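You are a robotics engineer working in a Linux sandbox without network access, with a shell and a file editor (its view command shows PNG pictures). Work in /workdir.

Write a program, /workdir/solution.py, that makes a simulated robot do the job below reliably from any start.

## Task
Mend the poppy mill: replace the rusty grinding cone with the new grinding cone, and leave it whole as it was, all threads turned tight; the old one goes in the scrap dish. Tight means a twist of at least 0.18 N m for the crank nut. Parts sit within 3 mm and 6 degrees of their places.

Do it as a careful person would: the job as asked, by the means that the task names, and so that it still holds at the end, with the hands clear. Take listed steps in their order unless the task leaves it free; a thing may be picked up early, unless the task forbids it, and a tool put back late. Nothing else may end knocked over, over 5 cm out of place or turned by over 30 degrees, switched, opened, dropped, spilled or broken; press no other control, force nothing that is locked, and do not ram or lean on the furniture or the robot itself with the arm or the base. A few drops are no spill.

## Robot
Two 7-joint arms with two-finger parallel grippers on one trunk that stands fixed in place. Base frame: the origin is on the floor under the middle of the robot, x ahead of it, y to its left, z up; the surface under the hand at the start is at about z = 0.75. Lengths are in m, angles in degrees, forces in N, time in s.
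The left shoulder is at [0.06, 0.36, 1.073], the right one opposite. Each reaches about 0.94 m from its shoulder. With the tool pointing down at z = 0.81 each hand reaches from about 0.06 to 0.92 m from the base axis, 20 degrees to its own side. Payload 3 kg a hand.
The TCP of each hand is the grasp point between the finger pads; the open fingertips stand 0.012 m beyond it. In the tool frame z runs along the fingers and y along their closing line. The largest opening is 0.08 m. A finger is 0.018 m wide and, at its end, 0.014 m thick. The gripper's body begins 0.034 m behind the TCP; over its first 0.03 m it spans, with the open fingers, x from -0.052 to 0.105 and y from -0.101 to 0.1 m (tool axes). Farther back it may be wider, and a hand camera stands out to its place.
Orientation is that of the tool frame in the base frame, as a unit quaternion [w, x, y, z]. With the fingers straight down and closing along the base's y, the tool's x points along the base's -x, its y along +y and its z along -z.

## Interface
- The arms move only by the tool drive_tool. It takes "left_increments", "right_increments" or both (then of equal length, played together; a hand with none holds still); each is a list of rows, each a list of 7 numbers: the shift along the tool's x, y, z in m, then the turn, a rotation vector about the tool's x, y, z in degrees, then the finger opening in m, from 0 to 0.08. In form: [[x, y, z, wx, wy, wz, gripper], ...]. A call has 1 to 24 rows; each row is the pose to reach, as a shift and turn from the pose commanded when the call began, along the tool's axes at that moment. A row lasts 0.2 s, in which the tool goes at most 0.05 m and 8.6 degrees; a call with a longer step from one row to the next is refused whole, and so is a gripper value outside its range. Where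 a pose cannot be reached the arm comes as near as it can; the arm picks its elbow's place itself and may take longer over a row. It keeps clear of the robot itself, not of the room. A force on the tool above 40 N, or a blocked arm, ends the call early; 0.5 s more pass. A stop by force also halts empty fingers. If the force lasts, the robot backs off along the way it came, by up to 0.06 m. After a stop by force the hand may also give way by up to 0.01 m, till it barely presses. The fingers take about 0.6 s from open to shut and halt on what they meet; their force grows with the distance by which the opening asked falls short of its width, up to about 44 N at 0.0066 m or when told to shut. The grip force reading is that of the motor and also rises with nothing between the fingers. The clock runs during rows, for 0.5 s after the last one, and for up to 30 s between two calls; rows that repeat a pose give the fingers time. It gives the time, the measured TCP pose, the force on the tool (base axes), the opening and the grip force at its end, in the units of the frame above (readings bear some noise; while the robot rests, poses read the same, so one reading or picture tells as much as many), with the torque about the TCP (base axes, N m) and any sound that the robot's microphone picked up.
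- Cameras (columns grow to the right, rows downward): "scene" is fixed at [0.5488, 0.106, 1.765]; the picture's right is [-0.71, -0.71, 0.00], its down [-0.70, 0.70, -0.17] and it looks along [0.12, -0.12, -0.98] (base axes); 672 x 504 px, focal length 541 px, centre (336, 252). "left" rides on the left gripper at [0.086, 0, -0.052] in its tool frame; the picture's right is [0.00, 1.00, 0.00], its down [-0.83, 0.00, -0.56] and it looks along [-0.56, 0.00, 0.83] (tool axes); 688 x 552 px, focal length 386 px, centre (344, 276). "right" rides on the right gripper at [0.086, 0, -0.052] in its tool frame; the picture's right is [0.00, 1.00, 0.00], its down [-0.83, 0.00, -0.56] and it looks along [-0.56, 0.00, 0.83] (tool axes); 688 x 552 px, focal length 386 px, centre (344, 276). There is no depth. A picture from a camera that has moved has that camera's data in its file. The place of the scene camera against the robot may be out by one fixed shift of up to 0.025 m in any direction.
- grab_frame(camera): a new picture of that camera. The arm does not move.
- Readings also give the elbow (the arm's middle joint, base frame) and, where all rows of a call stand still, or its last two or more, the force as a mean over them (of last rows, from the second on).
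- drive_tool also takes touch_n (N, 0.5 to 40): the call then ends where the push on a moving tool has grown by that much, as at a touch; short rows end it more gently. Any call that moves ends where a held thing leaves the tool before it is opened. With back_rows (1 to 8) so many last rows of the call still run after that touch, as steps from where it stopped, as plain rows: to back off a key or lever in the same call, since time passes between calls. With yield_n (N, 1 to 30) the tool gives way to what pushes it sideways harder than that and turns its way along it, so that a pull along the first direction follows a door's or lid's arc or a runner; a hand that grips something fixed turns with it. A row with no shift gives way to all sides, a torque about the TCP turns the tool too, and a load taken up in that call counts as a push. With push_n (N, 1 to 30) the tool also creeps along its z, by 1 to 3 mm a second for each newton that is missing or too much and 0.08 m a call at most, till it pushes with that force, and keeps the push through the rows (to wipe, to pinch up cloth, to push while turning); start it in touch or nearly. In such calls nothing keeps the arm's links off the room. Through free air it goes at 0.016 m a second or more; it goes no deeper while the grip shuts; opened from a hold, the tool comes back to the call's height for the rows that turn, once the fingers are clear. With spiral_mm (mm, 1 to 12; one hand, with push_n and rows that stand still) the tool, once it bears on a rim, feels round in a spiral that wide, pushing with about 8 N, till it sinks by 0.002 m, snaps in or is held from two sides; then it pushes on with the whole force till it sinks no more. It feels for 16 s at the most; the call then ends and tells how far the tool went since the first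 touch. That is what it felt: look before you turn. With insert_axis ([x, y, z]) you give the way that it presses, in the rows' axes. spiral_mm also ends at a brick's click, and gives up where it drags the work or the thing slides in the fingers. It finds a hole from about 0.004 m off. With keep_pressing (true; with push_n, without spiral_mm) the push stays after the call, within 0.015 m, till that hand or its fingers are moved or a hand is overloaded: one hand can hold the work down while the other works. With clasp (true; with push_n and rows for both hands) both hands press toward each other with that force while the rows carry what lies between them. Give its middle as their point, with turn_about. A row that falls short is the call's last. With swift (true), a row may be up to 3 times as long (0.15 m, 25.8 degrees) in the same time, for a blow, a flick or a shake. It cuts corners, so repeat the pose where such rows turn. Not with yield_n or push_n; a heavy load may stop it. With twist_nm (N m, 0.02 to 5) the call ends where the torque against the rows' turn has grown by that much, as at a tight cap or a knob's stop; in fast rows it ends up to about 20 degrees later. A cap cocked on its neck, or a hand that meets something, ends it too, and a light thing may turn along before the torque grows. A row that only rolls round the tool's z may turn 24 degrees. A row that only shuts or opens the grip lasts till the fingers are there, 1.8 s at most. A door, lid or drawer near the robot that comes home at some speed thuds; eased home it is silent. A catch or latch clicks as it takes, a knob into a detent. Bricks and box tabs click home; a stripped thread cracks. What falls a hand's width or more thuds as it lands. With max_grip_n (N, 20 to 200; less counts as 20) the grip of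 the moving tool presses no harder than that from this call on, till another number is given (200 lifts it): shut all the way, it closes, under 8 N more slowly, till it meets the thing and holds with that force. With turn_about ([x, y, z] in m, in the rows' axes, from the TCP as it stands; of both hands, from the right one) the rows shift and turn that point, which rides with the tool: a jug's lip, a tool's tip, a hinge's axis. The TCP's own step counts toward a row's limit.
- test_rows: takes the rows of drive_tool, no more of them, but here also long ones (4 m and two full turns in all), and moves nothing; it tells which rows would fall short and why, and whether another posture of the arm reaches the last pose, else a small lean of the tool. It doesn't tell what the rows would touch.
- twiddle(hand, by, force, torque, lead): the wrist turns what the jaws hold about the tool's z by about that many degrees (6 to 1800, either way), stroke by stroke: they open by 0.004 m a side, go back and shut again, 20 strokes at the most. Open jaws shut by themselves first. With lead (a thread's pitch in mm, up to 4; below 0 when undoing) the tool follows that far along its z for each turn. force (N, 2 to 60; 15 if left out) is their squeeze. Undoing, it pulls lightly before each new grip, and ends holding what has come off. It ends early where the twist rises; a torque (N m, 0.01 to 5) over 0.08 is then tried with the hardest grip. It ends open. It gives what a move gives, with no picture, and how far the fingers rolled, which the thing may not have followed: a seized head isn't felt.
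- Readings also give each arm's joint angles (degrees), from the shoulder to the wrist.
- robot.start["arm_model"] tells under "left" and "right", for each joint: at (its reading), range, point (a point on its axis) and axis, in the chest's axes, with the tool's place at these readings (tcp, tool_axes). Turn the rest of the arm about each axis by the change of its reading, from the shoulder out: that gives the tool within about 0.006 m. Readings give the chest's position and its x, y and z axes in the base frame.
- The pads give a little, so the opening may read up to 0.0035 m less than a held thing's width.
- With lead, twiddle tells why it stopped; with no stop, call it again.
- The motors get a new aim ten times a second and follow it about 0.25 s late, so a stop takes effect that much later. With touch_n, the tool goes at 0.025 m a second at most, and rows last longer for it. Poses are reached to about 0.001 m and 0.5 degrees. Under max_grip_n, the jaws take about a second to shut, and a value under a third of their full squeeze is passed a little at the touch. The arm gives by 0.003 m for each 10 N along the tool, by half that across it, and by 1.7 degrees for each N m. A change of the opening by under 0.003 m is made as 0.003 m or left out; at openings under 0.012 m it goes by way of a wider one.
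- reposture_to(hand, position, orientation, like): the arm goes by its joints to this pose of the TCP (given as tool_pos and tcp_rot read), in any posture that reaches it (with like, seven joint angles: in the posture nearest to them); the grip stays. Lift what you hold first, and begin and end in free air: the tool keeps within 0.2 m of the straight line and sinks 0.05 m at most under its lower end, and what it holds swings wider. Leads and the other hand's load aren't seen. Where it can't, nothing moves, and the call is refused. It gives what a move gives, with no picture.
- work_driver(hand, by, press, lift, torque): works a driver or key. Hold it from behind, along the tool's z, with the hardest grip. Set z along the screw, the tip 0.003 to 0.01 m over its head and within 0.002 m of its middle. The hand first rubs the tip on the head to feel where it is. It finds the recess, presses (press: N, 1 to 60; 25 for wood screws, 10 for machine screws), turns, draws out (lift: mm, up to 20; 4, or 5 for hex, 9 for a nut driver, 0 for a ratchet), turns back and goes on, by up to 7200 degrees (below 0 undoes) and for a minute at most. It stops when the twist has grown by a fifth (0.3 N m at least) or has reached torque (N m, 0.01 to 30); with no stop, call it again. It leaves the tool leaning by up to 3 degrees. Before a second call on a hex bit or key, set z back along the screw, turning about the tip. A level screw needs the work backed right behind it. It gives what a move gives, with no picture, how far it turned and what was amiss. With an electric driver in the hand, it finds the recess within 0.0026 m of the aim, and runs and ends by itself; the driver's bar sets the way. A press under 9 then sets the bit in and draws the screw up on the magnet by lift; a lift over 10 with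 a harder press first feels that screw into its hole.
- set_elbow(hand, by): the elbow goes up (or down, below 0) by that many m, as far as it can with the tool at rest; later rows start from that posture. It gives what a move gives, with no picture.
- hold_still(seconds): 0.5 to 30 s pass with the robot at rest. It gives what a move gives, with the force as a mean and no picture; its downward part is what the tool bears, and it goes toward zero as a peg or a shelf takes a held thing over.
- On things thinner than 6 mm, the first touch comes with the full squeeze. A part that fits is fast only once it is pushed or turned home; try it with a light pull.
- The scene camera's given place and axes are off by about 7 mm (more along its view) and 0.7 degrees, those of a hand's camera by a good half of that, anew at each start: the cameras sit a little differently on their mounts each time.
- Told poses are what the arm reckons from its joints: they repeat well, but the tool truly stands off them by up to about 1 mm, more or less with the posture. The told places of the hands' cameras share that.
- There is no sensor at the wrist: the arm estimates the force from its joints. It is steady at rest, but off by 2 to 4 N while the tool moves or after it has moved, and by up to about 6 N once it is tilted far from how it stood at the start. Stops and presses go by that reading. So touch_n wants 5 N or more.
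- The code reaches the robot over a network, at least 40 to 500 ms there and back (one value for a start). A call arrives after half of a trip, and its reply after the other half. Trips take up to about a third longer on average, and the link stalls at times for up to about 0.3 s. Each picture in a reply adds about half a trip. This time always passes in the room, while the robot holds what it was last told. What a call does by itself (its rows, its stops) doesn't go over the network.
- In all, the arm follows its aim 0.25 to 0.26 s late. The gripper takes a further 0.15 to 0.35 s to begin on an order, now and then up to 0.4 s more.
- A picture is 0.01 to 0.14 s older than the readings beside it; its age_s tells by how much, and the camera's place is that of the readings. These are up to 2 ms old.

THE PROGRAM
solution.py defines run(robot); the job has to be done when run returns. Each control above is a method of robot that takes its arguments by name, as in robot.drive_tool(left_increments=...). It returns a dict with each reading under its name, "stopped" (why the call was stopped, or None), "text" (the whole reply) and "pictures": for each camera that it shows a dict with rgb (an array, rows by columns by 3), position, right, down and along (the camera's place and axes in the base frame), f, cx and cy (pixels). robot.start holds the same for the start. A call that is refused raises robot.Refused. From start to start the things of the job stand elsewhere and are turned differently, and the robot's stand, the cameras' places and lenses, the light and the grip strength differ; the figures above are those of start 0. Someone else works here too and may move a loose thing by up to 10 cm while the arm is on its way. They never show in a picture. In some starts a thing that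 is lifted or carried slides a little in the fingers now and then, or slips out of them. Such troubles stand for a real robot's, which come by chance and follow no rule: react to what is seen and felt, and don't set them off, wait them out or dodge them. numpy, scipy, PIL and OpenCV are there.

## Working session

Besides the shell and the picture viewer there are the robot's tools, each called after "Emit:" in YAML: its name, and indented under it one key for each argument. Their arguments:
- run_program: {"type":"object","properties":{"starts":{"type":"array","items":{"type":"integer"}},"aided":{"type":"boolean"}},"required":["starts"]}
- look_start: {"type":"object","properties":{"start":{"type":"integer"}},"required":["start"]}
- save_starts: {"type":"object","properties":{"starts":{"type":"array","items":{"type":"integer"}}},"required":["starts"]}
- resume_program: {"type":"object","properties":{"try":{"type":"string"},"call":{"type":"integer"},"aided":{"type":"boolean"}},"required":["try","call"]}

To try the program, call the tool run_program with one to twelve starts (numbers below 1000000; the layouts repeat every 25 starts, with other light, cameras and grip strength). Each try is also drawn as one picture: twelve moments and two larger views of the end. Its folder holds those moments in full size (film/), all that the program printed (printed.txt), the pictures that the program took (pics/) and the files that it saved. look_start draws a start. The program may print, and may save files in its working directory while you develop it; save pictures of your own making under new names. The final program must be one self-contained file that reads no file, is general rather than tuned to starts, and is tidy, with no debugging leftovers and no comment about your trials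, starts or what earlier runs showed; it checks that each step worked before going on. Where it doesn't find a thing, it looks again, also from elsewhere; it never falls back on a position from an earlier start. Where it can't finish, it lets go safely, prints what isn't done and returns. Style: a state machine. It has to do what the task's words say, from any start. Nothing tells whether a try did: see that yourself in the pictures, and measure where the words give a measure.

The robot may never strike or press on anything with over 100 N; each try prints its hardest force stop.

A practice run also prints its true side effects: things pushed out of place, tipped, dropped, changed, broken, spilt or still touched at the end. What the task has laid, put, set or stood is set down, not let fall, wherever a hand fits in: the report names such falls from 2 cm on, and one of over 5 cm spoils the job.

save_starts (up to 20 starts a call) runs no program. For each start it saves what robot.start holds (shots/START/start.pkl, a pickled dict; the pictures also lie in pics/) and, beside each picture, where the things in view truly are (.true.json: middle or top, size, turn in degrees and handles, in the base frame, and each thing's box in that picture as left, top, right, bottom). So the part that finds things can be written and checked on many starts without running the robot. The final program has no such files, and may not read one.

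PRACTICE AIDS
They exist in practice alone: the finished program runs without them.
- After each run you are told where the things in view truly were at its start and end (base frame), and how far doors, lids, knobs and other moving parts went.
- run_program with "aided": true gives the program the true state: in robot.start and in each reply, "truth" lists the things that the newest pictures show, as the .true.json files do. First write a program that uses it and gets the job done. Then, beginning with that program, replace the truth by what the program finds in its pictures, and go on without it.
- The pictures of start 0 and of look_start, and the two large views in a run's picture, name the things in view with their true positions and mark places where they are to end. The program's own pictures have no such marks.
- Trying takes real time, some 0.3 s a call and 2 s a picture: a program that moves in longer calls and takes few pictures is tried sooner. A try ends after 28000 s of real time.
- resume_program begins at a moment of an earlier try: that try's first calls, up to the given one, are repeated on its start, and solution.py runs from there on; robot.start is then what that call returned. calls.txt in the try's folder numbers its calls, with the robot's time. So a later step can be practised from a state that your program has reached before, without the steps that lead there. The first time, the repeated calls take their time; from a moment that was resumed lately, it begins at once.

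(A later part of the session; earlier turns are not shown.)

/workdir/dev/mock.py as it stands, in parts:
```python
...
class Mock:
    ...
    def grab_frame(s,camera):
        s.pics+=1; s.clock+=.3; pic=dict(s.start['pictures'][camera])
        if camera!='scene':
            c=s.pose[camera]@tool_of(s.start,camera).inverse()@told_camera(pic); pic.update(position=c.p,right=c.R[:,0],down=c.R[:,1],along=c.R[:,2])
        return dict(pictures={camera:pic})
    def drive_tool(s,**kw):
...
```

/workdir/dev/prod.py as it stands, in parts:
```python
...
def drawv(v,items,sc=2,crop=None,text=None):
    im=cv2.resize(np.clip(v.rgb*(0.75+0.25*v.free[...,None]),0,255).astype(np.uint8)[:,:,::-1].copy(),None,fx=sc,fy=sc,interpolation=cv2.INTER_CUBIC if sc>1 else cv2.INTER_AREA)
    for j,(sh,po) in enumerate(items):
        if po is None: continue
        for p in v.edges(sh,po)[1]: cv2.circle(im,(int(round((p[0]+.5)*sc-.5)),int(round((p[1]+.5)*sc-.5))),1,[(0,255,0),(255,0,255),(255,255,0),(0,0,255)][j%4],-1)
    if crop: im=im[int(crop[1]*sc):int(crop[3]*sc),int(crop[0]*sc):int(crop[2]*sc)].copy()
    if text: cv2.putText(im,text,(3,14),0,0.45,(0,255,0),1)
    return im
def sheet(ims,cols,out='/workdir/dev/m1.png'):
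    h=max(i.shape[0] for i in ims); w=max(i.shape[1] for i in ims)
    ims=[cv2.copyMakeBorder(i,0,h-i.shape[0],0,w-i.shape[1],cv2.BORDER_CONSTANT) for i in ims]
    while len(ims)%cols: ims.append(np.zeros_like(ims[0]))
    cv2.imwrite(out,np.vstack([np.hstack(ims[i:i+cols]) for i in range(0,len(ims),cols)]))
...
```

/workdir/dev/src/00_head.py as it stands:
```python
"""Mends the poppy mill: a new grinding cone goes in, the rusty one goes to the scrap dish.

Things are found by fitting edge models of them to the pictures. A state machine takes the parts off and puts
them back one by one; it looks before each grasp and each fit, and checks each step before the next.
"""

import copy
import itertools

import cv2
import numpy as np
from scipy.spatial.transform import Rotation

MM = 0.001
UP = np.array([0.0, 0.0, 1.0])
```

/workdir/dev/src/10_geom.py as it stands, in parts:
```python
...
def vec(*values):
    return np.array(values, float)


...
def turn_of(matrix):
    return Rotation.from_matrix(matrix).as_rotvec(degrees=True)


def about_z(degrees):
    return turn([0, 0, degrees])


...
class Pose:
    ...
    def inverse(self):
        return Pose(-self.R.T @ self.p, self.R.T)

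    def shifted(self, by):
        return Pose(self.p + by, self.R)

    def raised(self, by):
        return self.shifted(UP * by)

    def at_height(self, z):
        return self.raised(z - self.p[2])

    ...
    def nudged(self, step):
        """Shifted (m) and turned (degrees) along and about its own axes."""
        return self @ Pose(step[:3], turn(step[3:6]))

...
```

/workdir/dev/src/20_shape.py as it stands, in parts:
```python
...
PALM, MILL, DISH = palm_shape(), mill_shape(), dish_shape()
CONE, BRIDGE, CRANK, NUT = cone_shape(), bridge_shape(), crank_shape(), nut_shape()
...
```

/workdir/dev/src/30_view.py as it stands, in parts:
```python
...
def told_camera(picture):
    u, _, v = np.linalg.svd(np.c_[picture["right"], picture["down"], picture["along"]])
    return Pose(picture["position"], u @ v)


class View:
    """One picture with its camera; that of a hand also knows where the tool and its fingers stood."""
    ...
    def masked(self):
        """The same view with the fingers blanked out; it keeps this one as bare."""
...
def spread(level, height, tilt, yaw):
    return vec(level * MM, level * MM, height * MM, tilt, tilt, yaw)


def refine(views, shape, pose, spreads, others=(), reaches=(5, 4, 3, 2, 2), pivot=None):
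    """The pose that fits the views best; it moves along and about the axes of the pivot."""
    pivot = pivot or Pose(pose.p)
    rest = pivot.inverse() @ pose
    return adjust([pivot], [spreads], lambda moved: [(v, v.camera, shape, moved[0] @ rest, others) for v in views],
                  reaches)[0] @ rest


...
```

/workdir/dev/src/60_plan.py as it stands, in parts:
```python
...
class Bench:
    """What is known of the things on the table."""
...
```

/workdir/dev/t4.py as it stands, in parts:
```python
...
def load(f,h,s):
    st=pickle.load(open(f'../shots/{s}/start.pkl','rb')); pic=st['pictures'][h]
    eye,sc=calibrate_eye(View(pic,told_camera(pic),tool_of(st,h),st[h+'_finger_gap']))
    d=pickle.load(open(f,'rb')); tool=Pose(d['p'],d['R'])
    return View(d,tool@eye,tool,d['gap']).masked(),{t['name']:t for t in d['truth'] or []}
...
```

```bash
cd /workdir/runs/011_start18; tail -c +14001 log.txt | sed -e 's/stopped in row \([0-9]*\) (left hand): the force on the tool changed by as much as was asked.*/STOP\1/' -e 's/ gf[0-9.]* q7/ q7/' -e 's/\[ *-\?0\. *-\?0\. *-\?0\. *\] //' | cut -c1-200 | awk 'NR>8' | head -150
```

```text
[100 189]   recognise new grinding cone q0.48 [ 606.3 -163.3  749.7] y-0.0 t0.1 ERR [-8.6 -4.3 -7.3] true [ 615. -159.  779.] y-24.0 t27 col[57.7 43.7 29.9] (0.1s)
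[100 189] MISHAP The new grinding cone isn't where it was expected.
[100 189] STATE search new grinding cone
[100 189] STATE search_at new grinding cone [ 0.6 -0.2  0.8]
[101 192]    l 10r [  6.7 -19.9 -56. ] [ -0.   -0.  -71.4] g50  -> [ 581.6 -156.   890.2] f[-0.1  0.  -0.3] tz0.03 gap49.4 q7 42.7  
[103 195]    l 12r [-17.4  20.7   0. ] [ 0.  0. 80.] g50  -> [ 600.9 -136.6  889.8] f[-0.7 -0.7  0.6] tz0.01 gap49.4 q7 -33.4  
[104 195]   spot new grinding cone askew=False q0.69 [ 623.5 -142.9  779.1] y-111.1 t103.3 | q0.68 [ 628.  -143.9  780.9] y-121.2 t103.3 | q0.64 [ 602.2 -161.   770.7] y28.1 t88.8 ERR [ 0.8 -3.9 -4.9]
[104 195]   spot new grinding cone askew=True q0.90 [ 625.5 -154.6  762. ] y-167.1 t28.6 | q0.82 [ 619.8 -164.2  752.4] y155.1 t19.3 | q0.81 [ 626.8 -164.8  756.9] y166.7 t30.0 ERR [0.1 3.2 2.3] true 
[104 195] STATE pick new grinding cone
[105 210]    l 6r [-23.3 -17.5  56.7] [-29.   -1.2  -8.4] g38  -> [ 585.7 -161.8  832.9] f[-1.4 -1.6  0.5] tz0.06 gap37.4 q7 5.4  
[106 210]   recognise new grinding cone q0.89 [ 625.2 -158.3  759.9] y-167.7 t28.0 ERR [-0.2  0.4  0.3] true [ 615. -159.  779.] y-24.0 t27 col[39.8 34.  27.7] (0.1s)
[107 211]    l 1r [1.6 0.7 9.5] [ 1.5 -3.  -0.8] g38  -> [ 590.7 -159.6  824.9] f[-1.4 -2.   1. ] tz0.12 gap37.4 q7 5.2  
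[108 213]    l 9r [-0.  0. 35.] g38 {'touch_n': 10} -> [ 607.6 -158.5  794. ] f[-2.3 -1.6  0.9] tz0.08 gap37.4 q7 4.6  
[109 214]    l 1r [0. 0. 0.] g0  -> [ 607.4 -158.5  794. ] f[-2.3 -1.5  0.9] tz0.04 gap17.4 q7 4.6  
[109 214] STATE lift new grinding cone
[110 216]    l 3r [ -2.2   9.1 -17.7] g0  -> [ 607.1 -158.9  814.6] f[-2.3 -1.7 -0.7] tz-0.07 gap17.4 q7 3.5  
[111 216]   measure_hold new grinding cone q0.88 was [-0.1 -0.4 38.5] now [-0.3 -0.2 38.5] t0.5 [ 624.8 -158.8  780.8] y-167.7 t27.5 ERR [-0.4 -0.   0.3] true [ 615. -159.  800.] y-23.0 t27 (0.2s)
[111 216] STATE fit new grinding cone
[112 218]    l 4r [ -15.4   63.9 -123.6] g0  -> [ 606.8 -158.1  954.4] f[-2.8 -0.7 -1.3] tz-0.02 gap17.4 q7 -4.8  
[113 219]    l 6r [138.8 178.6  75.1] [ 25.6  10.6 -17.8] g0  -> [762.1  22.9 954.7] f[ 0.4 -1.3 -1.2] tz0.08 gap17.4 q7 -28.1  
[114 220]    l 2r [ 0.  -0.   5.8] g0  -> [762.8  22.2 948.6] f[ 0.5 -0.2 -0.6] tz0.11 gap17.4 q7 -28.1  
[115 220]   measure_hold new grinding cone q0.88 was [-0.3 -0.2 38.5] now [-0.2 -0.3 38.5] t0.7 [762.6  21.6 910.1] y-149.5 t0.3 ERR [-0.4 -0.3  0.1] true [763.  22. 932.] y-2.0 t1 (0.2s)
[116 222]    l 2r [0.1 0.2 0.1] [-0.2 -0.  -0.1] g0  -> [762.7  22.2 948.5] f[ 0.4 -0.2 -0.6] tz0.1 gap17.4 q7 -28.1  
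[117 224]    l 21r [ 0.3 -0.6 61.4] g0 {'touch_n': 7} -> [762.7  21.8 940.7] f[-0.1 -0.3  0.7] tz0.1 gap17.4 q7 -28.1 STOP6
[118 225]    l 21r [ 0.4 -0.6 62.4] g0 {'touch_n': 7} -> [762.7  21.8 940.7] f[ 0.5 -0.5  0.5] tz0.07 gap17.4 q7 -28.1 STOP3
[118 225] MISHAP The new grinding cone met something on its way to its seat.
[119 226]    l 1r [-0.   0.3 -7.8] g0  -> [762.6  22.  948.6] f[ 0.4 -0.6 -0.4] tz-0.01 gap17.4 q7 -28.1  
[120 227]    l 2r [-0.2 -0.4 -0. ] [ 0.  -0.   0.1] g0  -> [762.6  21.9 948.8] f[ 0.3 -0.7 -0.4] tz0.01 gap17.4 q7 -28.1  
[121 227]   measure_hold new grinding cone q0.88 was [-0.2 -0.3 38.5] now [ 0.1 -0.4 38.4] t0.9 [762.4  21.7 910.2] y-149.5 t0.2 ERR [-0.6 -0.3  0.2] true [763.  22. 932.] y-2.0 t0 (0.2s)
[122 228]    l 2r [0.2 0.4 0.2] [-0.  -0.3 -0.1] g0  -> [762.6  21.9 948.7] f[ 0.4 -0.6 -0.4] tz-0.01 gap17.4 q7 -28.1  
[123 230]    l 21r [ 0.7 -0.7 61.4] g0 {'touch_n': 7} -> [762.9  22.1 940.8] f[-0.7 -0.4  0. ] tz0.02 gap17.4 q7 -28.1 STOP6
[124 231]    l 21r [ 0.7 -0.7 62.5] g0 {'touch_n': 7} -> [762.8  22.  940.8] f[-0.4 -0.7  0. ] tz0.03 gap17.4 q7 -28.1 STOP3
[124 231] MISHAP The new grinding cone met something on its way to its seat.
[125 232]    l 1r [-0.1  0.1 -7.6] g0  -> [762.5  22.  947.5] f[-0.4 -0.7 -1.5] tz0.12 gap17.4 q7 -28.1  
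[126 233]    l 2r [-0.3 -0.4 -0. ] [ 0.  -0.   0.1] g0  -> [762.5  22.  947.7] f[-0.4 -0.6 -1.3] tz0.11 gap17.4 q7 -28.1  
[127 233]   measure_hold new grinding cone q0.86 was [ 0.1 -0.4 38.4] now [ 0.2 -0.4 38.4] t1.1 [762.6  21.8 909.9] y-149.5 t0.3 ERR [-0.2 -0.2  0.9] true [763.  22. 931.] y-2.0 t0 (0.2s)
[128 234]    l 2r [ 0.2 -0.  -0.2] [-0.1 -0.1 -0.1] g0  -> [762.5  22.  947.7] f[-0.4 -0.5 -1.3] tz0.1 gap17.4 q7 -28.1  
[129 236]    l 21r [ 0.8 -0.8 61.4] g0 {'touch_n': 7} -> [762.5  21.9 940.7] f[ 0.  -1.2 -0.1] tz0.13 gap17.4 q7 -28.1 STOP6
[130 237]    l 21r [ 0.8 -0.8 62.2] g0 {'touch_n': 7} -> [762.5  21.8 940.7] f[-0.2 -1.3  0.6] tz0.11 gap17.4 q7 -28.0 STOP3
[130 237] MISHAP The new grinding cone met something on its way to its seat.
[131 238]    l 1r [-0.2  0.5 -7.7] g0  -> [762.1  22.2 947.5] f[-1.2 -0.3 -1.2] tz-0.03 gap17.4 q7 -28.1  
[132 239]    l 2r [-0.2 -0.4  0. ] [ 0.  -0.   0.1] g0  -> [762.2  22.1 947.8] f[-1.4 -0.4 -1. ] tz-0.04 gap17.4 q7 -28.1  
[133 239]   measure_hold new grinding cone q0.87 was [ 0.2 -0.4 38.4] now [ 0.4 -0.4 38.4] t1.3 [762.2  22.  910. ] y-149.5 t0.1 ERR [ 0.3 -0.   1. ] true [762.  22. 931.] y-2.0 t0 (0.3s)
[134 240]    l 2r [-0.3  0.2 -0.1] [-0.  -0.3 -0.2] g0  -> [762.8  21.3 948.5] f[-1.3 -0.9 -1. ] tz-0.07 gap17.4 q7 -28.1  
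[135 242]    l 21r [ 1.2 -0.8 61.4] g0 {'touch_n': 7} -> [763.1  21.3 940.6] f[-0.5 -0.7  1.2] tz-0.04 gap17.4 q7 -28.0 STOP5
[136 243]    l 21r [ 1.2 -0.8 62.2] g0 {'touch_n': 7} -> [762.6  21.3 940.5] f[-1.1 -0.6  0.2] tz-0.04 gap17.4 q7 -28.0 STOP3
[136 243] MISHAP The new grinding cone met something on its way to its seat.
[137 244]    l 1r [ 0.2  0.2 -8. ] g0  -> [762.6  21.5 948.2] f[-0.2 -0.5 -2. ] tz0.01 gap17.4 q7 -28.0  
[138 245]    l 2r [-0.1 -0.3  0.1] [ 0.  -0.   0.2] g0  -> [762.6  21.4 948.4] f[-0.3 -0.6 -1.8] tz-0.01 gap17.4 q7 -28.0  
[139 245]   measure_hold new grinding cone q0.84 was [ 0.4 -0.4 38.4] now [ 0.6 -0.5 38.4] t1.7 [762.5  21.3 910.6] y-149.5 t0.3 ERR [-0.4  0.2  0.6] true [763.  21. 932.] y-2.0 t0 (0.3s)
[140 246]    l 2r [0.8 0.6 0.6] [-0.1 -0.3 -0.1] g0  -> [762.4  22.9 948.2] f[-0.3 -0.9 -1.4] tz-0.02 gap17.4 q7 -28.1  
[141 249]    l 21r [ 1.5 -0.9 61.4] g0 {'touch_n': 7} -> [762.3  22.7 927.8] f[ 0.8 -0.3 -0.5] tz0.07 gap17.4 q7 -28.0 STOP10
[142 250]    l 20r [ 1.5 -0.9 59. ] g0 {'touch_n': 7} -> [762.2  22.7 927.7] f[ 0.6 -0.3  0.1] tz0.06 gap17.4 q7 -28.0 STOP3
[142 250] MISHAP The new grinding cone met something on its way to its seat.
[143 251]    l 3r [ -1.    0.2 -20.7] g0  -> [762.   21.8 948.2] f[-0.3 -1.2 -1. ] tz-0.08 gap17.4 q7 -28.0  
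[143 251] STATE park new grinding cone
[144 252]    l 1r [-0.1  0.1 -4.8] g0  -> [762.2  21.6 953. ] f[-1.3  0.3 -1.3] tz0.02 gap17.4 q7 -28.0  
[145 255]    l 7r [254.3 -60.9  -7.2] g0  -> [572.8 200.9 952.4] f[ 0.  -0.4 -1.1] tz-0.05 gap17.4 q7 -38.7  
[146 257]    l 5r [  3.5  -2.1 139.9] g0  -> [572.5 202.4 813.5] f[-0.7 -1.2 -0.8] tz0.05 gap17.4 q7 -35.1  
[147 257]   measure_hold new grinding cone q0.89 was [ 0.6 -0.5 38.4] now [ 0.7 -0.4 38.4] t1.8 [572.4 202.3 775.7] y-149.5 t0.2 ERR [-0.6  0.3  0.7] true [573. 202. 797.] y-1.0 t0 (0.3s)
[148 259]    l 2r [ 0.5 -0.2 17. ] [ 0.1 -0.3 -0. ] g0  -> [572.6 201.8 796.8] f[-0.2 -0.1 -0.7] tz0.12 gap17.4 q7 -34.5  
[149 261]    l 7r [ 0.4 -0.2 12. ] g0 {'touch_n': 6} -> [572.7 202.  788.7] f[ 0.2 -0.5 -0.4] tz0.15 gap17.4 q7 -34.4 STOP7
[150 262]    l 3r [ 0.1 -0.1  4.5] g0 {'touch_n': 6} -> [572.7 202.  788.7] f[ 0.3 -0.6  0.1] tz0.14 gap17.4 q7 -34.4 STOP3
[151 263]    l 1r [0. 0. 0.] g34  -> [572.7 202.  788.7] f[ 0.3 -1.  -0.3] tz0.13 gap34.4 q7 -34.4  
[152 264]    l 3r [ -0.   0. -45.] g34  -> [571.1 203.1 833.3] f[ 0.  -0.7 -0.7] tz0.1 gap34.4 q7 -35.6  
[153 264]   recognise new grinding cone q0.88 [573.2 201.8 750.3] y-149.5 t0.1 ERR [ 0.1 -0.3  0.3] true [573. 202. 772.] y-1.0 t0 col[66.  60.9 48.3] (0.2s)
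[153 264] STATE pick new grinding cone
[154 267]    l 2r [-2.   1.1 -0.5] [0.7 1.7 3.2] g38  -> [573.3 202.8 834.5] f[ 0.4 -0.7 -1.2] tz0.1 gap38.4 q7 -38.2  
[155 267]   recognise new grinding cone q0.88 [572.9 202.  750.6] y-149.5 t0.4 ERR [-0.1 -0.1  0.6] true [573. 202. 772.] y-1.0 t0 col[66.8 61.1 47.8] (0.1s)
[156 268]    l 1r [-0.1 -0.1  9.7] [0.  0.3 0. ] g38  -> [573.1 202.6 824. ] f[ 0.  -0.3 -0.3] tz0.03 gap38.4 q7 -37.6  
[157 270]    l 9r [ 0. -0. 35.] g38 {'touch_n': 10} -> [572.9 202.  789.8] f[-0.1 -0.9 -0.5] tz0.15 gap38.4 q7 -36.6  
[158 271]    l 1r [0. 0. 0.] g0  -> [572.9 202.1 789.4] f[-0.6 -0.6  0. ] tz0.08 gap17.3 q7 -36.6  
[158 271] STATE lift new grinding cone
[159 273]    l 3r [  0.1   0.  -20. ] g0  -> [573.6 202.3 809.8] f[-0.1 -0.7 -1.5] tz0.06 gap17.3 q7 -37.1  
[160 273]   measure_hold new grinding cone q0.85 was [-0.3 -0.1 38.8] now [-0.2  0.  39.3] t0.1 [573.3 202.3 770.7] y-149.4 t0.5 ERR [-0.6  0.2  0.7] true [574. 202. 792.] y-1.0 t0 (0.3s)
[160 273] STATE fit new grinding cone
[161 274]    l 4r [   1.     0.2 -145. ] g0  -> [573.  202.2 954.3] f[-0.4 -0.9 -1.3] tz0.0 gap17.3 q7 -41.2  
[162 276]    l 7r [-250.4   74.1   -1.7] [ 0.1 -0.6 10.2] g0  -> [762.5  22.3 955. ] f[ 0.6 -1.  -0.3] tz-0.11 gap17.3 q7 -40.6  
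[163 277]    l 2r [0.  0.  5.3] g0  -> [762.1  22.  949.2] f[ 0.3 -0.6 -0.3] tz-0.05 gap17.3 q7 -40.5  
[164 277]   measure_hold new grinding cone q0.86 was [-0.2  0.  39.3] now [-0.3 -0.1 39.3] t0.2 [762.2  21.4 910.2] y-159.5 t0.1 ERR [ 0.2 -0.5  0.2] true [762.  22. 932.] y-11.0 t1 (0.2s)
[165 279]    l 2r [0.1 0.5 0.2] [-0.1  0.  -0.1] g0  -> [763.   22.7 948.8] f[ 0.  -0.7 -0.8] tz-0.02 gap17.3 q7 -40.6  
[166 281]    l 21r [ 0.1 -0.1 62.2] g0 {'touch_n': 7} -> [762.7  22.2 927.6] f[ 1.7 -1.1 -1. ] tz0.12 gap16.5 q7 -40.5 STOP10
[167 286]    l 20r [ 0.1 -0.1 58.5] g0 {'touch_n': 7} -> [762.6  22.9 869.2] f[ 1.9  1.4 -1. ] tz0.01 gap16.5 q7 -40.2  
[168 287]    l 1r [0. 0. 0.] g28  -> [762.   22.3 869.3] f[-0.3 -1.5 -0.2] tz0.0 gap28.5 q7 -40.1  
[169 289]    l 4r [ -0.1   0.1 -45. ] g28  -> [762.6  21.7 914.7] f[-0.6 -2.1  0.6] tz-0.07 gap28.5 q7 -40.4  
[170 289]   recognise_on_spindle new grinding cone q0.83 [762.5  21.6 820.3] y-89.7 t0.5 ERR [-0.3 -1.4 -1.7] true [763.  23. 844.] y-2.0 t0 col[41.  42.1 41.3] (0.1s)
[170 289] STATE pick bearing bridge
[171 290]    l 1r [ -0.    0.  -14.3] g28  -> [762.3  22.1 927.9] f[-0.6 -0.5  0.2] tz0.1 gap28.5 q7 -40.4  
[172 292]    l 6r [  39.7 -230.2   -0.6] [  0.1   0.4 -25.3] g28  -> [531.7 -18.7 929.1] f[ 0.9 -0.6 -1.1] tz-0.01 gap28.5 q7 -2.0  
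[173 293]    l 5r [ -0.5  -0.1 120. ] g42  -> [532.9 -18.1 808.9] f[ 0.4 -0.4  0.7] tz-0.04 gap42.6 q7 0.7  
[174 293]   recognise bearing bridge q0.98 [532.8 -18.4 750.4] y-44.8 t0.3 ERR [-0.2 -0.4  0.9] true [533. -18. 754.] y-45.0 t0 col[60.1 37.5  7.1] (0.2s)
[175 294]    l 1r [ 0.  0. 10.] [-0.1  0.   0. ] g42  -> [532.6 -18.5 798.8] f[-0.6 -0.2 -0.4] tz-0.02 gap42.6 q7 1.0  
[176 297]    l 9r [ 0. -0. 35.] g42 {'touch_n': 10} -> [532.6 -18.1 764.1] f[-0.6 -0.7  0. ] tz-0.01 gap42.6 q7 1.7  
[177 298]    l 1r [0. 0. 0.] g0  -> [532.6 -18.1 764.1] f[-0.6 -0.9  0.1] tz-0.02 gap21.8 q7 1.7  
[177 298] STATE lift bearing bridge
[178 300]    l 3r [  0.1   0.  -20. ] g0  -> [532.7 -17.6 783.2] f[-0.4 -0.2 -1.8] tz-0.03 gap21.8 q7 1.3  
[179 300]   measure_hold bearing bridge q0.98 was [-0.3 -0.1 13.7] now [-0.8  0.  13.8] t0.1 [532.9 -18.4 769.9] y-44.8 t0.2 ERR [-0.1 -0.4  0.4] true [533. -18. 774.] y-45.0 t0 (0.2s)
[179 300] STATE fit bearing bridge
[180 301]    l 4r [   0.7    0.3 -145. ] g0  -> [532.  -18.1 929.1] f[ 0.  -1.6 -1.9] tz-0.05 gap21.8 q7 -2.0  
[181 303]    l 6r [-134.1  190.9   -0.2] [ 0.  -0.2 45.1] g0  -> [762.7  22.5 928.8] f[-0.3 -1.1 -0.3] tz-0.02 gap21.8 q7 -59.2  
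[182 304]    l 2r [-0.   0.   4.6] g0  -> [762.2  22.6 924.3] f[-0.4 -0.8 -0.6] tz0.06 gap21.8 q7 -59.0  
[183 304]   measure_hold bearing bridge q0.98 was [-0.8  0.  13.8] now [-0.8  0.  13.8] t0.2 [762.6  21.9 911.1] y-89.7 t0.3 ERR [ 0.6 -0.1  0.6] true [762.  22. 915.] y-90.0 t0 (0.2s)
[184 305]    l 2r [0.1 0.3 1.1] [-0.1  0.1 -0.1] g0  -> [762.5  22.6 922.9] f[-0.8 -0.8 -0.8] tz0.11 gap21.8 q7 -58.9  
[185 308]    l 15r [-0.1 -0.  44.5] g0 {'touch_n': 7} -> [762.6  23.  902.9] f[ 0.  -1.3 -0.4] tz0.14 gap21.8 q7 -58.8 STOP10
[186 309]    l 9r [-0.1 -0.  24.7] g0 {'touch_n': 7} -> [762.6  23.  902.9] f[ 0.  -1.2 -0.2] tz0.13 gap21.8 q7 -58.8 STOP3
[186 309] MISHAP The bearing bridge met something on its way to its seat.
[187 310]    l 3r [  0.4   0.1 -20.9] g0  -> [762.4  23.  922.8] f[ 0.5 -0.6 -2.5] tz-0.1 gap21.8 q7 -59.0  
[188 311]    l 2r [-0.4 -0.4 -0. ] [-0.  -0.   0.1] g0  -> [762.5  23.  923.5] f[ 0.6 -0.6 -2.1] tz-0.09 gap21.8 q7 -59.0  
[189 311]   measure_hold bearing bridge q0.99 was [-0.8  0.  13.8] now [-0.9  0.  13.7] t0.2 [762.5  22.3 910.2] y-89.7 t0.3 ERR [0.5 0.3 0.7] true [762.  22. 914.] y-90.0 t0 (0.2s)
[190 313]    l 2r [-0.4  0.3  0.2] [-0.1  0.  -0. ] g0  -> [762.6  21.6 923. ] f[-0.1 -0.4 -1.9] tz-0.1 gap21.8 q7 -58.9  
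[191 315]    l 15r [-0.2 -0.1 44.5] g0 {'touch_n': 7} -> [762.5  22.8 903. ] f[ 1.6 -0.2 -0.4] tz-0.12 gap21.8 q7 -58.9 STOP10
[192 316]    l 8r [-0.1 -0.  23.9] g0 {'touch_n': 7} -> [762.5  22.9 903. ] f[ 1.5 -0.3 -0.5] tz-0.16 gap21.8 q7 -58.9 STOP3
[192 316] MISHAP The bearing bridge met something on its way to its seat.
[193 318]    l 3r [  0.8   0.  -20.7] g0  -> [762.6  22.6 922.9] f[ 0.4 -0.9 -0.9] tz-0.05 gap21.8 q7 -59.0  
[194 318]    l 2r [-0.3 -0.3 -0. ] g0  -> [762.6  22.7 923.4] f[ 0.3 -0.9 -1. ] tz-0.05 gap21.8 q7 -59.0  
[195 318]   measure_hold bearing bridge q0.98 was [-0.9  0.  13.7] now [-0.8 -0.  13.7] t0.3 [762.6  21.9 910.2] y-89.7 t0.4 ERR [-0.4 -0.1  0.7] true [763.  22. 914.] y-90.0 t0 (0.2s)
[196 320]    l 2r [0.1 0.3 0.2] [-0.   0.  -0.1] g0  -> [762.6  22.7 923.4] f[ 0.3 -0.9 -1. ] tz-0.02 gap21.8 q7 -59.0  
[197 322]    l 15r [-0.2 -0.1 44.5] g0 {'touch_n': 7} -> [762.8  22.8 902.6] f[ 0.6 -0.4  0.4] tz-0.08 gap21.8 q7 -58.9 STOP10
[198 324]    l 8r [-0.1 -0.  23.5] g0 {'touch_n': 7} -> [762.7  22.8 902.6] f[ 0.8 -0.4  0.6] tz-0.09 gap21.8 q7 -58.9 STOP3
[198 324] MISHAP The bearing bridge met something on its way to its seat.
[199 325]    l 3r [  0.4   0.2 -21.1] g0  -> [762.4  22.7 923.5] f[ 0.9 -1.5 -2. ] tz-0.06 gap21.8 q7 -59.0  
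[200 326]    l 2r [-0.5 -0.4 -0. ] [-0.  -0.   0.1] g0  -> [762.5  22.8 923.4] f[ 0.8 -1.6 -2. ] tz-0.05 gap21.8 q7 -59.0  
[201 326]   measure_hold bearing bridge q0.97 was [-0.8 -0.  13.7] now [-0.8 -0.  13.6] t0.3 [762.7  22.4 910.2] y-89.7 t0.4 ERR [-0.3 -0.5  0.7] true [763.  23. 914.] y-90.0 t0 (0.2s)
[202 327]    l 2r [-0.6  0.1  0.2] [-0.1  0.1 -0.1] g0  -> [762.9  21.6 923.9] f[-0.9 -1.2 -1.8] tz-0.09 gap21.8 q7 -58.8  
[203 329]    l 15r [-0.2 -0.1 44.5] g0 {'touch_n': 7} -> [763.4  21.8 915.6] f[-0.1 -0.7 -0.4] tz-0.05 gap21.8 q7 -58.7 STOP6
[204 330]    l 13r [-0.2 -0.1 36.6] g0 {'touch_n': 7} -> [763.2  21.8 915.6] f[-0.2 -1.8 -0.1] tz-0.04 gap21.8 q7 -58.7 STOP3
[204 330] MISHAP The bearing bridge met something on its way to its seat.
[205 331]    l 1r [ 0.9  0.2 -8. ] g0  -> [762.1  22.6 922.9] f[ 0.2 -0.8 -3.1] tz-0.08 gap21.8 q7 -58.8  
[206 332]    l 2r [-0.3 -0.3 -0. ] [-0.  -0.   0.1] g0  -> [762.3  22.5 923.5] f[ 0.1 -0.9 -2.8] tz-0.09 gap21.8 q7 -58.8  
[207 332]   measure_hold bearing bridge q0.98 was [-0.8 -0.  13.6] now [-0.8 -0.  13.6] t0.4 [762.3  22.  910.2] y-89.7 t0.2 ERR [0.3 0.  0.7] true [762.  22. 914.] y-90.0 t0 (0.2s)
[208 333]    l 2r [-0.1  0.5  0.2] [-0.   0.1  0. ] g0  -> [763.1  22.  923.5] f[-0.4 -0.6 -2.4] tz-0.05 gap21.8 q7 -58.8  
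[209 335]    l 15r [-0.3 -0.1 44.5] g0 {'touch_n': 7} -> [763.4  22.8 902.7] f[-0.4  0.   1.1] tz0.06 gap21.8 q7 -58.7 STOP9
[210 336]    l 8r [-0.2 -0.1 23.8] g0 {'touch_n': 7} -> [763.2  22.8 902.7] f[-0.6 -0.2  0.5] tz0.02 gap21.8 q7 -58.7 STOP3
[210 336] MISHAP The bearing bridge met something on its way to its seat.
[211 338]    l 3r [  0.5  -0.2 -20.9] g0  -> [762.7  22.7 923. ] f[-0.1 -0.4 -2.4] tz0.01 gap21.8 q7 -58.8  
[211 338] STATE park bearing bridge
[212 339]    l 1r [ 0.  0. -5.] g0  -> [763.   22.8 928. ] f[-0.2 -1.3 -2. ] tz0.08 gap21.8 q7 -58.9  
[213 341]    l 6r [ -39.8 -231.    -1. ] [  0.3   0.1 -45. ] g0  -> [531.4 -17.8 928.2] f[ 0.5 -0.8 -1. ] tz-0.08 gap21.8 q7 -1.3  
[214 342]    l 5r [ -0.9  -0.5 140. ] g0  -> [531.8 -18.3 787.9] f[ 0. -1. -1.] tz-0.07 gap21.8 q7 2.2  
[215 342]   measure_hold bearing bridge q0.98 was [-0.8 -0.  13.6] now [-0.9 -0.  13.7] t0.3 [532.1 -18.6 774.7] y-44.6 t0.2 ERR [ 0.1 -0.6  0.2] true [532. -18. 779.] y-45.0 t0 (0.2s)
[216 344]    l 2r [-0.  -0.1 17. ] [-0.  -0.1  0. ] g0  -> [531.6 -18.3 771.8] f[-0.3 -1.1 -1. ] tz-0.06 gap21.8 q7 2.5  
[217 346]    l 7r [-0.1 -0.  12. ] g0 {'touch_n': 6} -> [532.  -18.3 763.9] f[-0.9 -0.8  0. ] tz0.08 gap21.8 q7 2.6 STOP7
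[218 347]    l 3r [-0.  -0.   4.2] g0 {'touch_n': 6} -> [531.4 -18.  763.6] f[-0.9 -0.3 -0.1] tz0.05 gap21.8 q7 2.6 STOP3
[219 348]    l 1r [0. 0. 0.] g38  -> [531.4 -18.  763.6] f[-0.5 -0.7  0.1] tz0.04 gap37.8 q7 2.6  
[220 350]    l 3r [  0.   0. -45.] g38  -> [531.2 -17.9 808.1] f[ 0.2 -1.2 -0.5] tz-0.08 gap37.8 q7 1.6  
[221 350]   recognise bearing bridge q0.98 [531.6 -18.5 750.3] y-44.6 t0.3 ERR [-0.4 -0.5  0.8] true [532. -18. 754.] y-45.0 t0 col[60.6 37.9  7.4] (0.2s)
[221 350] STATE pick bearing bridge
[222 351]    l 2r [-0.4 -0.5  0.2] [ 0.2  0.  -0.1] g42  -> [531.2 -17.9 808. ] f[ 0.3 -1.2 -0.5] tz-0.06 gap41.8 q7 1.7  
[223 351]   recognise bearing bridge q0.99 [531.5 -18.5 750.4] y-44.6 t0.3 ERR [-0.4 -0.5  0.9] true [532. -18. 754.] y-45.0 t0 col[59.7 37.7  7.4] (0.2s)
[224 353]    l 1r [ 0.  -0.1  9.9] [-0.1  0.  -0. ] g42  -> [532.  -18.4 798.9] f[-0.2 -0.6  0.5] tz-0.05 gap41.8 q7 1.9  
```

```bash
cd /workdir; python - <<'E'
import pickle
L=pickle.load(open('runs/011_start18/looks.pkl','rb'))
for l in L[:8]:
    print(l['n'],l['cam'],[(t['name'],t['centre'],t['yaw'],t['tilt']) for t in l['truth'] if t['name'] in('poppy mill','crank nut','grinding cone')])
E
```

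```text
3 scene [('grinding cone', [0.615, -0.159, 0.779], -23.0, 28), ('crank nut', [0.765, 0.02, 0.898], -90.0, 0)]
5 left [('grinding cone', [0.615, -0.159, 0.779], -23.0, 28), ('crank nut', [0.765, 0.02, 0.898], -90.0, 0), ('poppy mill', [0.765, 0.02, 0.832], -90.0, 0)]
7 left [('grinding cone', [0.615, -0.159, 0.779], -23.0, 28), ('crank nut', [0.765, 0.02, 0.898], -90.0, 0), ('poppy mill', [0.765, 0.02, 0.832], -90.0, 0)]
9 left [('grinding cone', [0.615, -0.159, 0.779], -23.0, 28), ('crank nut', [0.765, 0.02, 0.898], -90.0, 0), ('poppy mill', [0.765, 0.02, 0.832], -90.0, 0)]
11 left [('grinding cone', [0.615, -0.159, 0.779], -23.0, 28), ('crank nut', [0.765, 0.02, 0.898], -90.0, 0), ('poppy mill', [0.765, 0.02, 0.832], -90.0, 0)]
32 left [('grinding cone', [0.615, -0.159, 0.779], -24.0, 28), ('crank nut', [0.763, 0.022, 0.922], 122.0, 0), ('poppy mill', [0.763, 0.023, 0.832], -89.0, 0)]
35 left [('grinding cone', [0.615, -0.159, 0.779], -24.0, 28), ('crank nut', [0.573, 0.042, 0.783], 17.0, 0), ('poppy mill', [0.763, 0.023, 0.832], -89.0, 0)]
41 left [('grinding cone', [0.615, -0.159, 0.779], -24.0, 28), ('crank nut', [0.573, 0.042, 0.758], 17.0, 0), ('poppy mill', [0.763, 0.023, 0.832], -89.0, 0)]
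```

```bash
cd /workdir; grep -h "measure_mill" runs/011_start*/log.txt; cat > dev/lk.py <<'E'
from prod import *
def looks(run):
    return {l['n']:l for l in pickle.load(open(f'/workdir/runs/{run}/looks.pkl','rb'))}
def view_of(run,l,eye=None):
    pic=dict(l['pic']); pic['rgb']=cv2.imread(f"/workdir/runs/{run}/pics/{l['n']:03d}_{l['cam']}.png")[:,:,::-1]
    P={k:Pose(*v) for k,v in l['poses'].items()}
    if l['cam']=='scene': return View(pic,P.get('scene') or told_camera(pic)),P
    mount=Pose(*l['mounts'][l['cam']]); tool=told_camera(pic)@mount.inverse()
    return View(pic,tool@(eye or P.get(l['cam']) or mount),tool,l['gaps'][l['cam']]).masked(),P
def truth_of(l): return {t['name']:t for t in l['truth'] or []}
def bench_of(P):
    b=Bench(); b.mill,b.board,b.dish=P.get('mill'),P.get('board'),P.get('dish')
    for p in b.parts: p.pose=P.get(p.name)
    return b
E
cd dev; python - <<'E'
from lk import *
run='011_start18'; L=looks(run); eye=Pose(*L[32]['poses']['left']); ims=[]
for n in (7,9,11):
    v,P=view_of(run,L[n],eye); m=Pose((.765,.02,.762),about_z(-90))
    ims.append(drawv(v,[(MILL,m),(NUT,m.raised(.128)),(BRIDGE,m.raised(.105))],1))
    print(refine([v],MILL,m,spread(4,0.1,0,1),[(BRIDGE,m.raised(.105)),(CRANK,m.raised(.114)),(NUT,m.raised(.128))]).p*1e3, refine([v],NUT,m.raised(.128),spread(4,0.1,0,0)).p*1e3)
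sheet(ims,3)
E
```

```text
[11 19]   measure_mill [764.7  19.8 761.5] y-89.6 t0.0 was [764.3  21.3 761.1] y-89.7 t0.0 eye moved [-0.4  0.5  0.6] true [0.765, 0.02, 0.832] (0.2s)
[11 20]   measure_mill [765.  -80.1 761.9] y-89.9 t0.0 was [764.7 -80.5 762.4] y-89.7 t0.0 eye moved [-0.3 -0.1  0.4] true [0.765, -0.08, 0.832] (0.2s)
[11 20]   measure_mill [762.5  21.6 762. ] y-89.7 t0.0 was [762.2  21.8 761.9] y-89.6 t0.0 eye moved [-0.3  0.2  0.1] true [0.765, 0.02, 0.832] (0.2s)
[11 22]   measure_mill [814.6 119.7 760.8] y-89.8 t0.0 was [814.3 119.7 761. ] y-89.7 t0.0 eye moved [-0.6 -0.1  0.2] true [0.815, 0.12, 0.832] (0.2s)[ WARN:0@0.544] global loadsave.cpp:275 findDecoder imread_('/workdir/runs/011_start18/pics/007_left.png'): can't open/read file: check file path/integrity
Traceback (most recent call last):
  File "<stdin>", line 4, in <module>
  File "/workdir/dev/lk.py", line 5, in view_of
    pic=dict(l['pic']); pic['rgb']=cv2.imread(f"/workdir/runs/{run}/pics/{l['n']:03d}_{l['cam']}.png")[:,:,::-1]
                                   ~~~~~~~~~~~~~~~~~~~~~~~~~~~~~~~~~~~~~~~~~~~~~~~~~~~~~~~~~~~~~~~~~~~^^^^^^^^^^
TypeError: 'NoneType' object is not subscriptable
```

View /workdir/dev/m1.png

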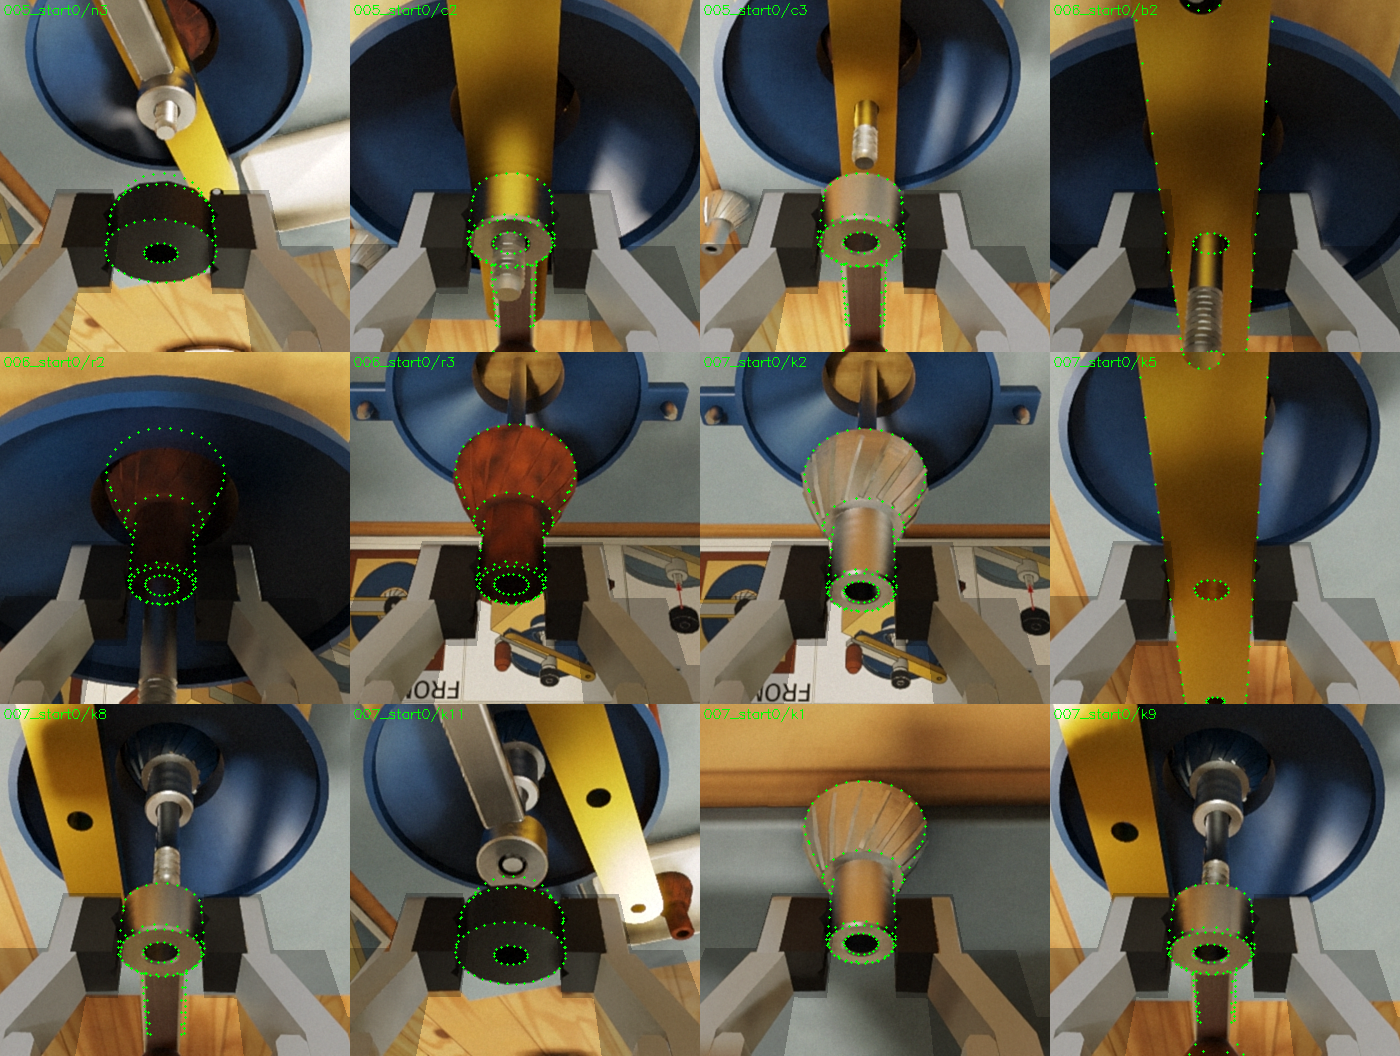

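```bash
cd /workdir; ls runs/011_start18/pics | head -30; ls runs/011_start18/pics | wc -l; head -20 runs/011_start18/calls.txt | cut -c1-150; python - <<'E'
import pickle
print([l['n'] for l in pickle.load(open('/workdir/runs/011_start18/looks.pkl','rb'))])
E
```

```text
000_left.json
000_left.png
000_right.json
000_right.png
000_scene.json
000_scene.png
004_scene.json
004_scene.png
006_left.json
006_left.png
009_left.json
009_left.png
011_left.json
011_left.png
014_left.json
014_left.png
044_left.json
044_left.png
048_left.json
048_left.png
055_left.json
055_left.png
058_left.json
058_left.png
065_left.json
065_left.png
068_left.json
068_left.png
075_left.json
075_left.png
154
1 3.1 s drive_tool
2 5.6 s drive_tool
3 5.7 s grab_frame
4 10.4 s drive_tool
5 10.4 s grab_frame
6 14.0 s drive_tool
7 14.1 s grab_frame
8 17.1 s drive_tool
9 17.1 s grab_frame
10 20.2 s drive_tool
11 20.2 s grab_frame
12 23.0 s drive_tool
13 25.1 s drive_tool
14 28.3 s drive_tool
15 31.5 s drive_tool
16 36.3 s drive_tool
17 39.4 s drive_tool
18 44.4 s drive_tool
19 47.6 s drive_tool
20 52.6 s drive_tool
[3, 5, 7, 9, 11, 32, 35, 41, 44, 49, 52, 58, 62, 67, 71, 77, 81, 87, 91, 96, 100, 102, 104, 106, 111, 115, 121, 127, 133, 139, 147, 153, 155, 160, 164, 170, 174, 179, 183, 189, 195, 201, 207, 215, 221, 223, 228, 232, 238, 244, 249, 253, 258, 262, 269, 272, 277, 281, 287, 292, 315, 317, 319, 321, 323, 325, 327, 329, 331, 333, 335, 339, 341, 343]
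```

```bash
cd /workdir; cat > dev/lk.py <<'E'
from prod import *
def looks(run):
    L=pickle.load(open(f'/workdir/runs/{run}/looks.pkl','rb'))
    F=sorted([f for f in glob.glob(f'/workdir/runs/{run}/pics/*.png') if not os.path.basename(f).startswith('000')],key=lambda f:int(os.path.basename(f).split('_')[0]))
    F=F[len(F)-len(L):] if len(F)>len(L) else F
    for l,f in zip(L,F): l['file']=f
    return {l['n']:l for l in L}
def view_of(l,eye=None):
    pic=dict(l['pic']); pic['rgb']=cv2.imread(l['file'])[:,:,::-1]
    P={k:Pose(*v) for k,v in l['poses'].items()}
    if l['cam']=='scene': return View(pic,P.get('scene') or told_camera(pic)),P
    mount=Pose(*l['mounts'][l['cam']]); tool=told_camera(pic)@mount.inverse()
    return View(pic,tool@(eye or P.get(l['cam']) or mount),tool,l['gaps'][l['cam']]).masked(),P
def truth_of(l): return {t['name']:t for t in l['truth'] or []}
def bench_of(P):
    b=Bench(); b.mill,b.board,b.dish=P.get('mill'),P.get('board'),P.get('dish')
    for p in b.parts: p.pose=P.get(p.name)
    return b
E
cd dev; python - <<'E'
from lk import *
run='011_start18'; L=looks(run); eye=Pose(*L[32]['poses']['left']); ims=[]
for n in (7,9,11):
    v,P=view_of(L[n],eye); m=Pose((.765,.02,.762),about_z(-90))
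    ims.append(drawv(v,[(MILL,m),(NUT,m.raised(.128)),(BRIDGE,m.raised(.105))],1))
    print(L[n]['file'],v.tool.p*1e3,refine([v],MILL,m,spread(4,0.1,0,1),[(BRIDGE,m.raised(.105)),(CRANK,m.raised(.114)),(NUT,m.raised(.128))]).p*1e3, refine([v],NUT,m.raised(.128),spread(4,0.1,0,0)).p*1e3)
sheet(ims,3)
E
```

```text
/workdir/runs/011_start18/pics/009_left.png [762.49  22.26 952.06] [765.06  18.98 762.15] [765.35  19.31 890.03]
/workdir/runs/011_start18/pics/011_left.png [762.15  22.75 952.44] [764.69  19.8  762.07] [764.91  19.77 890.01]
/workdir/runs/011_start18/pics/014_left.png [762.27  23.24 952.7 ] [765.4   19.91 762.26] [765.11  19.41 890.03]
```

View /workdir/dev/m1.png

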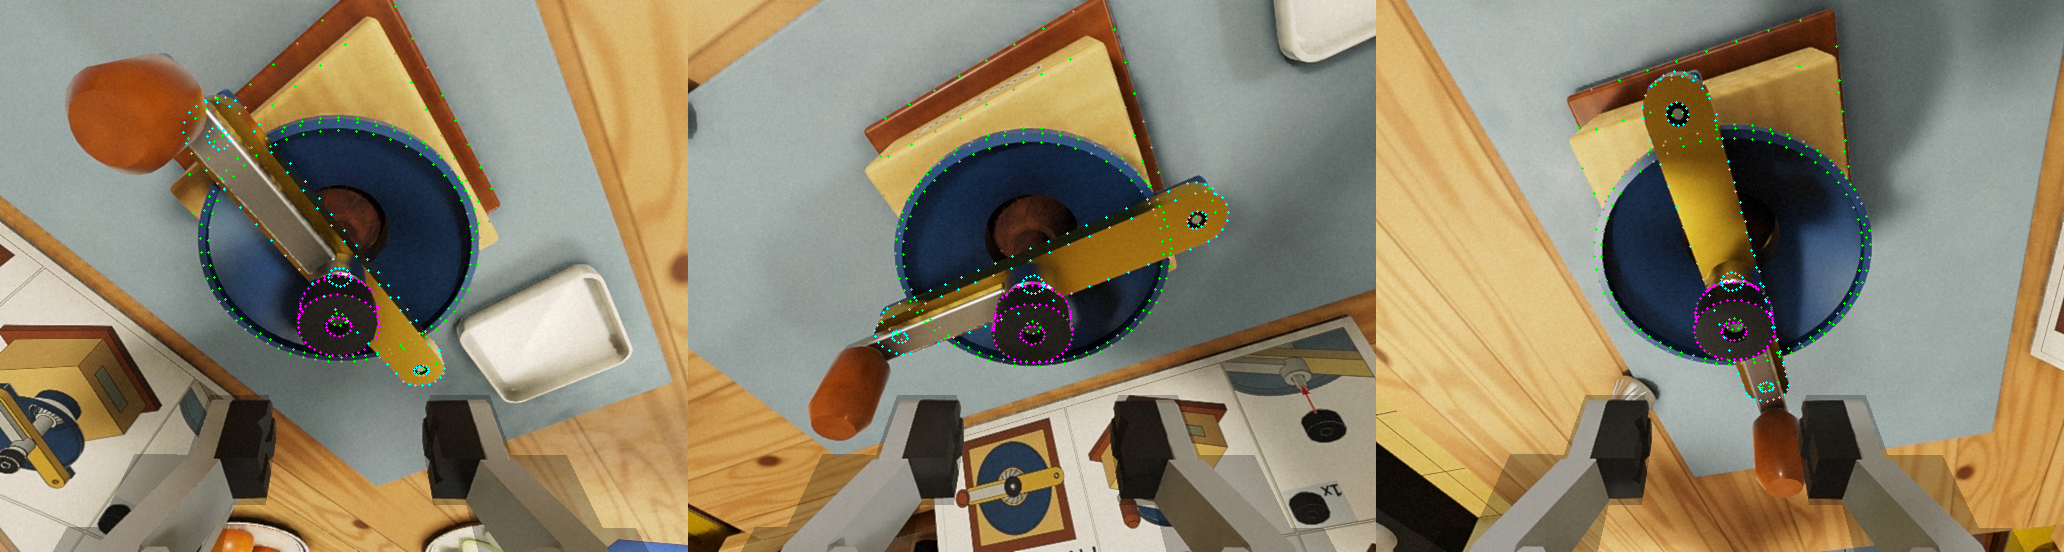

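```bash
cd /workdir; cat > dev/e8.py <<'E'


np.set_printoptions(precision=1, suppress=True, linewidth=250)
def pose_of(o,h='left'):
    w,x,y,z=o[h+'_tcp_rot']; return Pose(o[h+'_tool_pos'],Rotation.from_quat([x,y,z,w]).as_matrix())
class A:
    def __init__(s,robot,h='left'): s.r=robot; s.h=h; s.o=robot.start; s.aim=pose_of(s.o,h); s.g=0.0
    def show(s,tag):
        o=s.o; h=s.h
        extra=[l for l in o['text'].split('\n') if not l.startswith(('left_','right_','chest','clock','stops so')) and 'joints allow' not in l]
        print(tag,f"t{o['clock']:.1f}",np.array(o[h+'_tool_pos'])*1e3,np.array(o[h+'_contact_force']),'tz',o[h+'_wrist_torque'][2],'gap',o[h+'_finger_gap'],'q7',o[h+'_joint angles'][-1],' | '.join(extra)[:420])
    def drive(s,rows,**k):
        s.o=s.r.drive_tool(**{s.h+'_increments':np.asarray(rows,float).tolist()},**k); s.aim=s.aim.nudged(np.asarray(rows[-1],float))
        if s.o['stopped'] or 'push_n' in k: s.aim=pose_of(s.o,s.h)
    def go(s,goal,step=0.02,**k):
        d=s.aim.inverse()@goal; r=turn_of(d.R); n=int(max(np.linalg.norm(d.p)/step,np.linalg.norm(r)/8))+1
        s.drive([np.r_[d.p*i/n,r*i/n,s.g] for i in list(range(1,n+1))+[n]],**k)
    def truth(s,*names):
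        o=s.r.grab_frame(camera=s.h); print('   ',[(t['name'],t['centre'],t['yaw'],t['tilt']) for t in o['truth'] if t['name'] in names])
def run(robot):
    a=A(robot); top=a.aim
    for off,push,sp in (((1.5,0),6,3),((-1.2,-1.2),6,3),((0,2.5),6,4),((0,0),4,2)):
        a.go(top.shifted(vec(*off,-5)*MM)); a.show('over')
        a.drive([[0,0,0,0,0,0,0]]*2,push_n=push,spiral_mm=sp); a.show(f'spiral {off} {push} {sp}'); a.truth('poppy mill','grinding cone')
        a.go(Pose(a.aim.at_height(top.p[2]).p,top.R),0.01)
E
cat dev/src/00_head.py dev/src/10_geom.py dev/e8.py > solution.py
```

```text
(no output)
```

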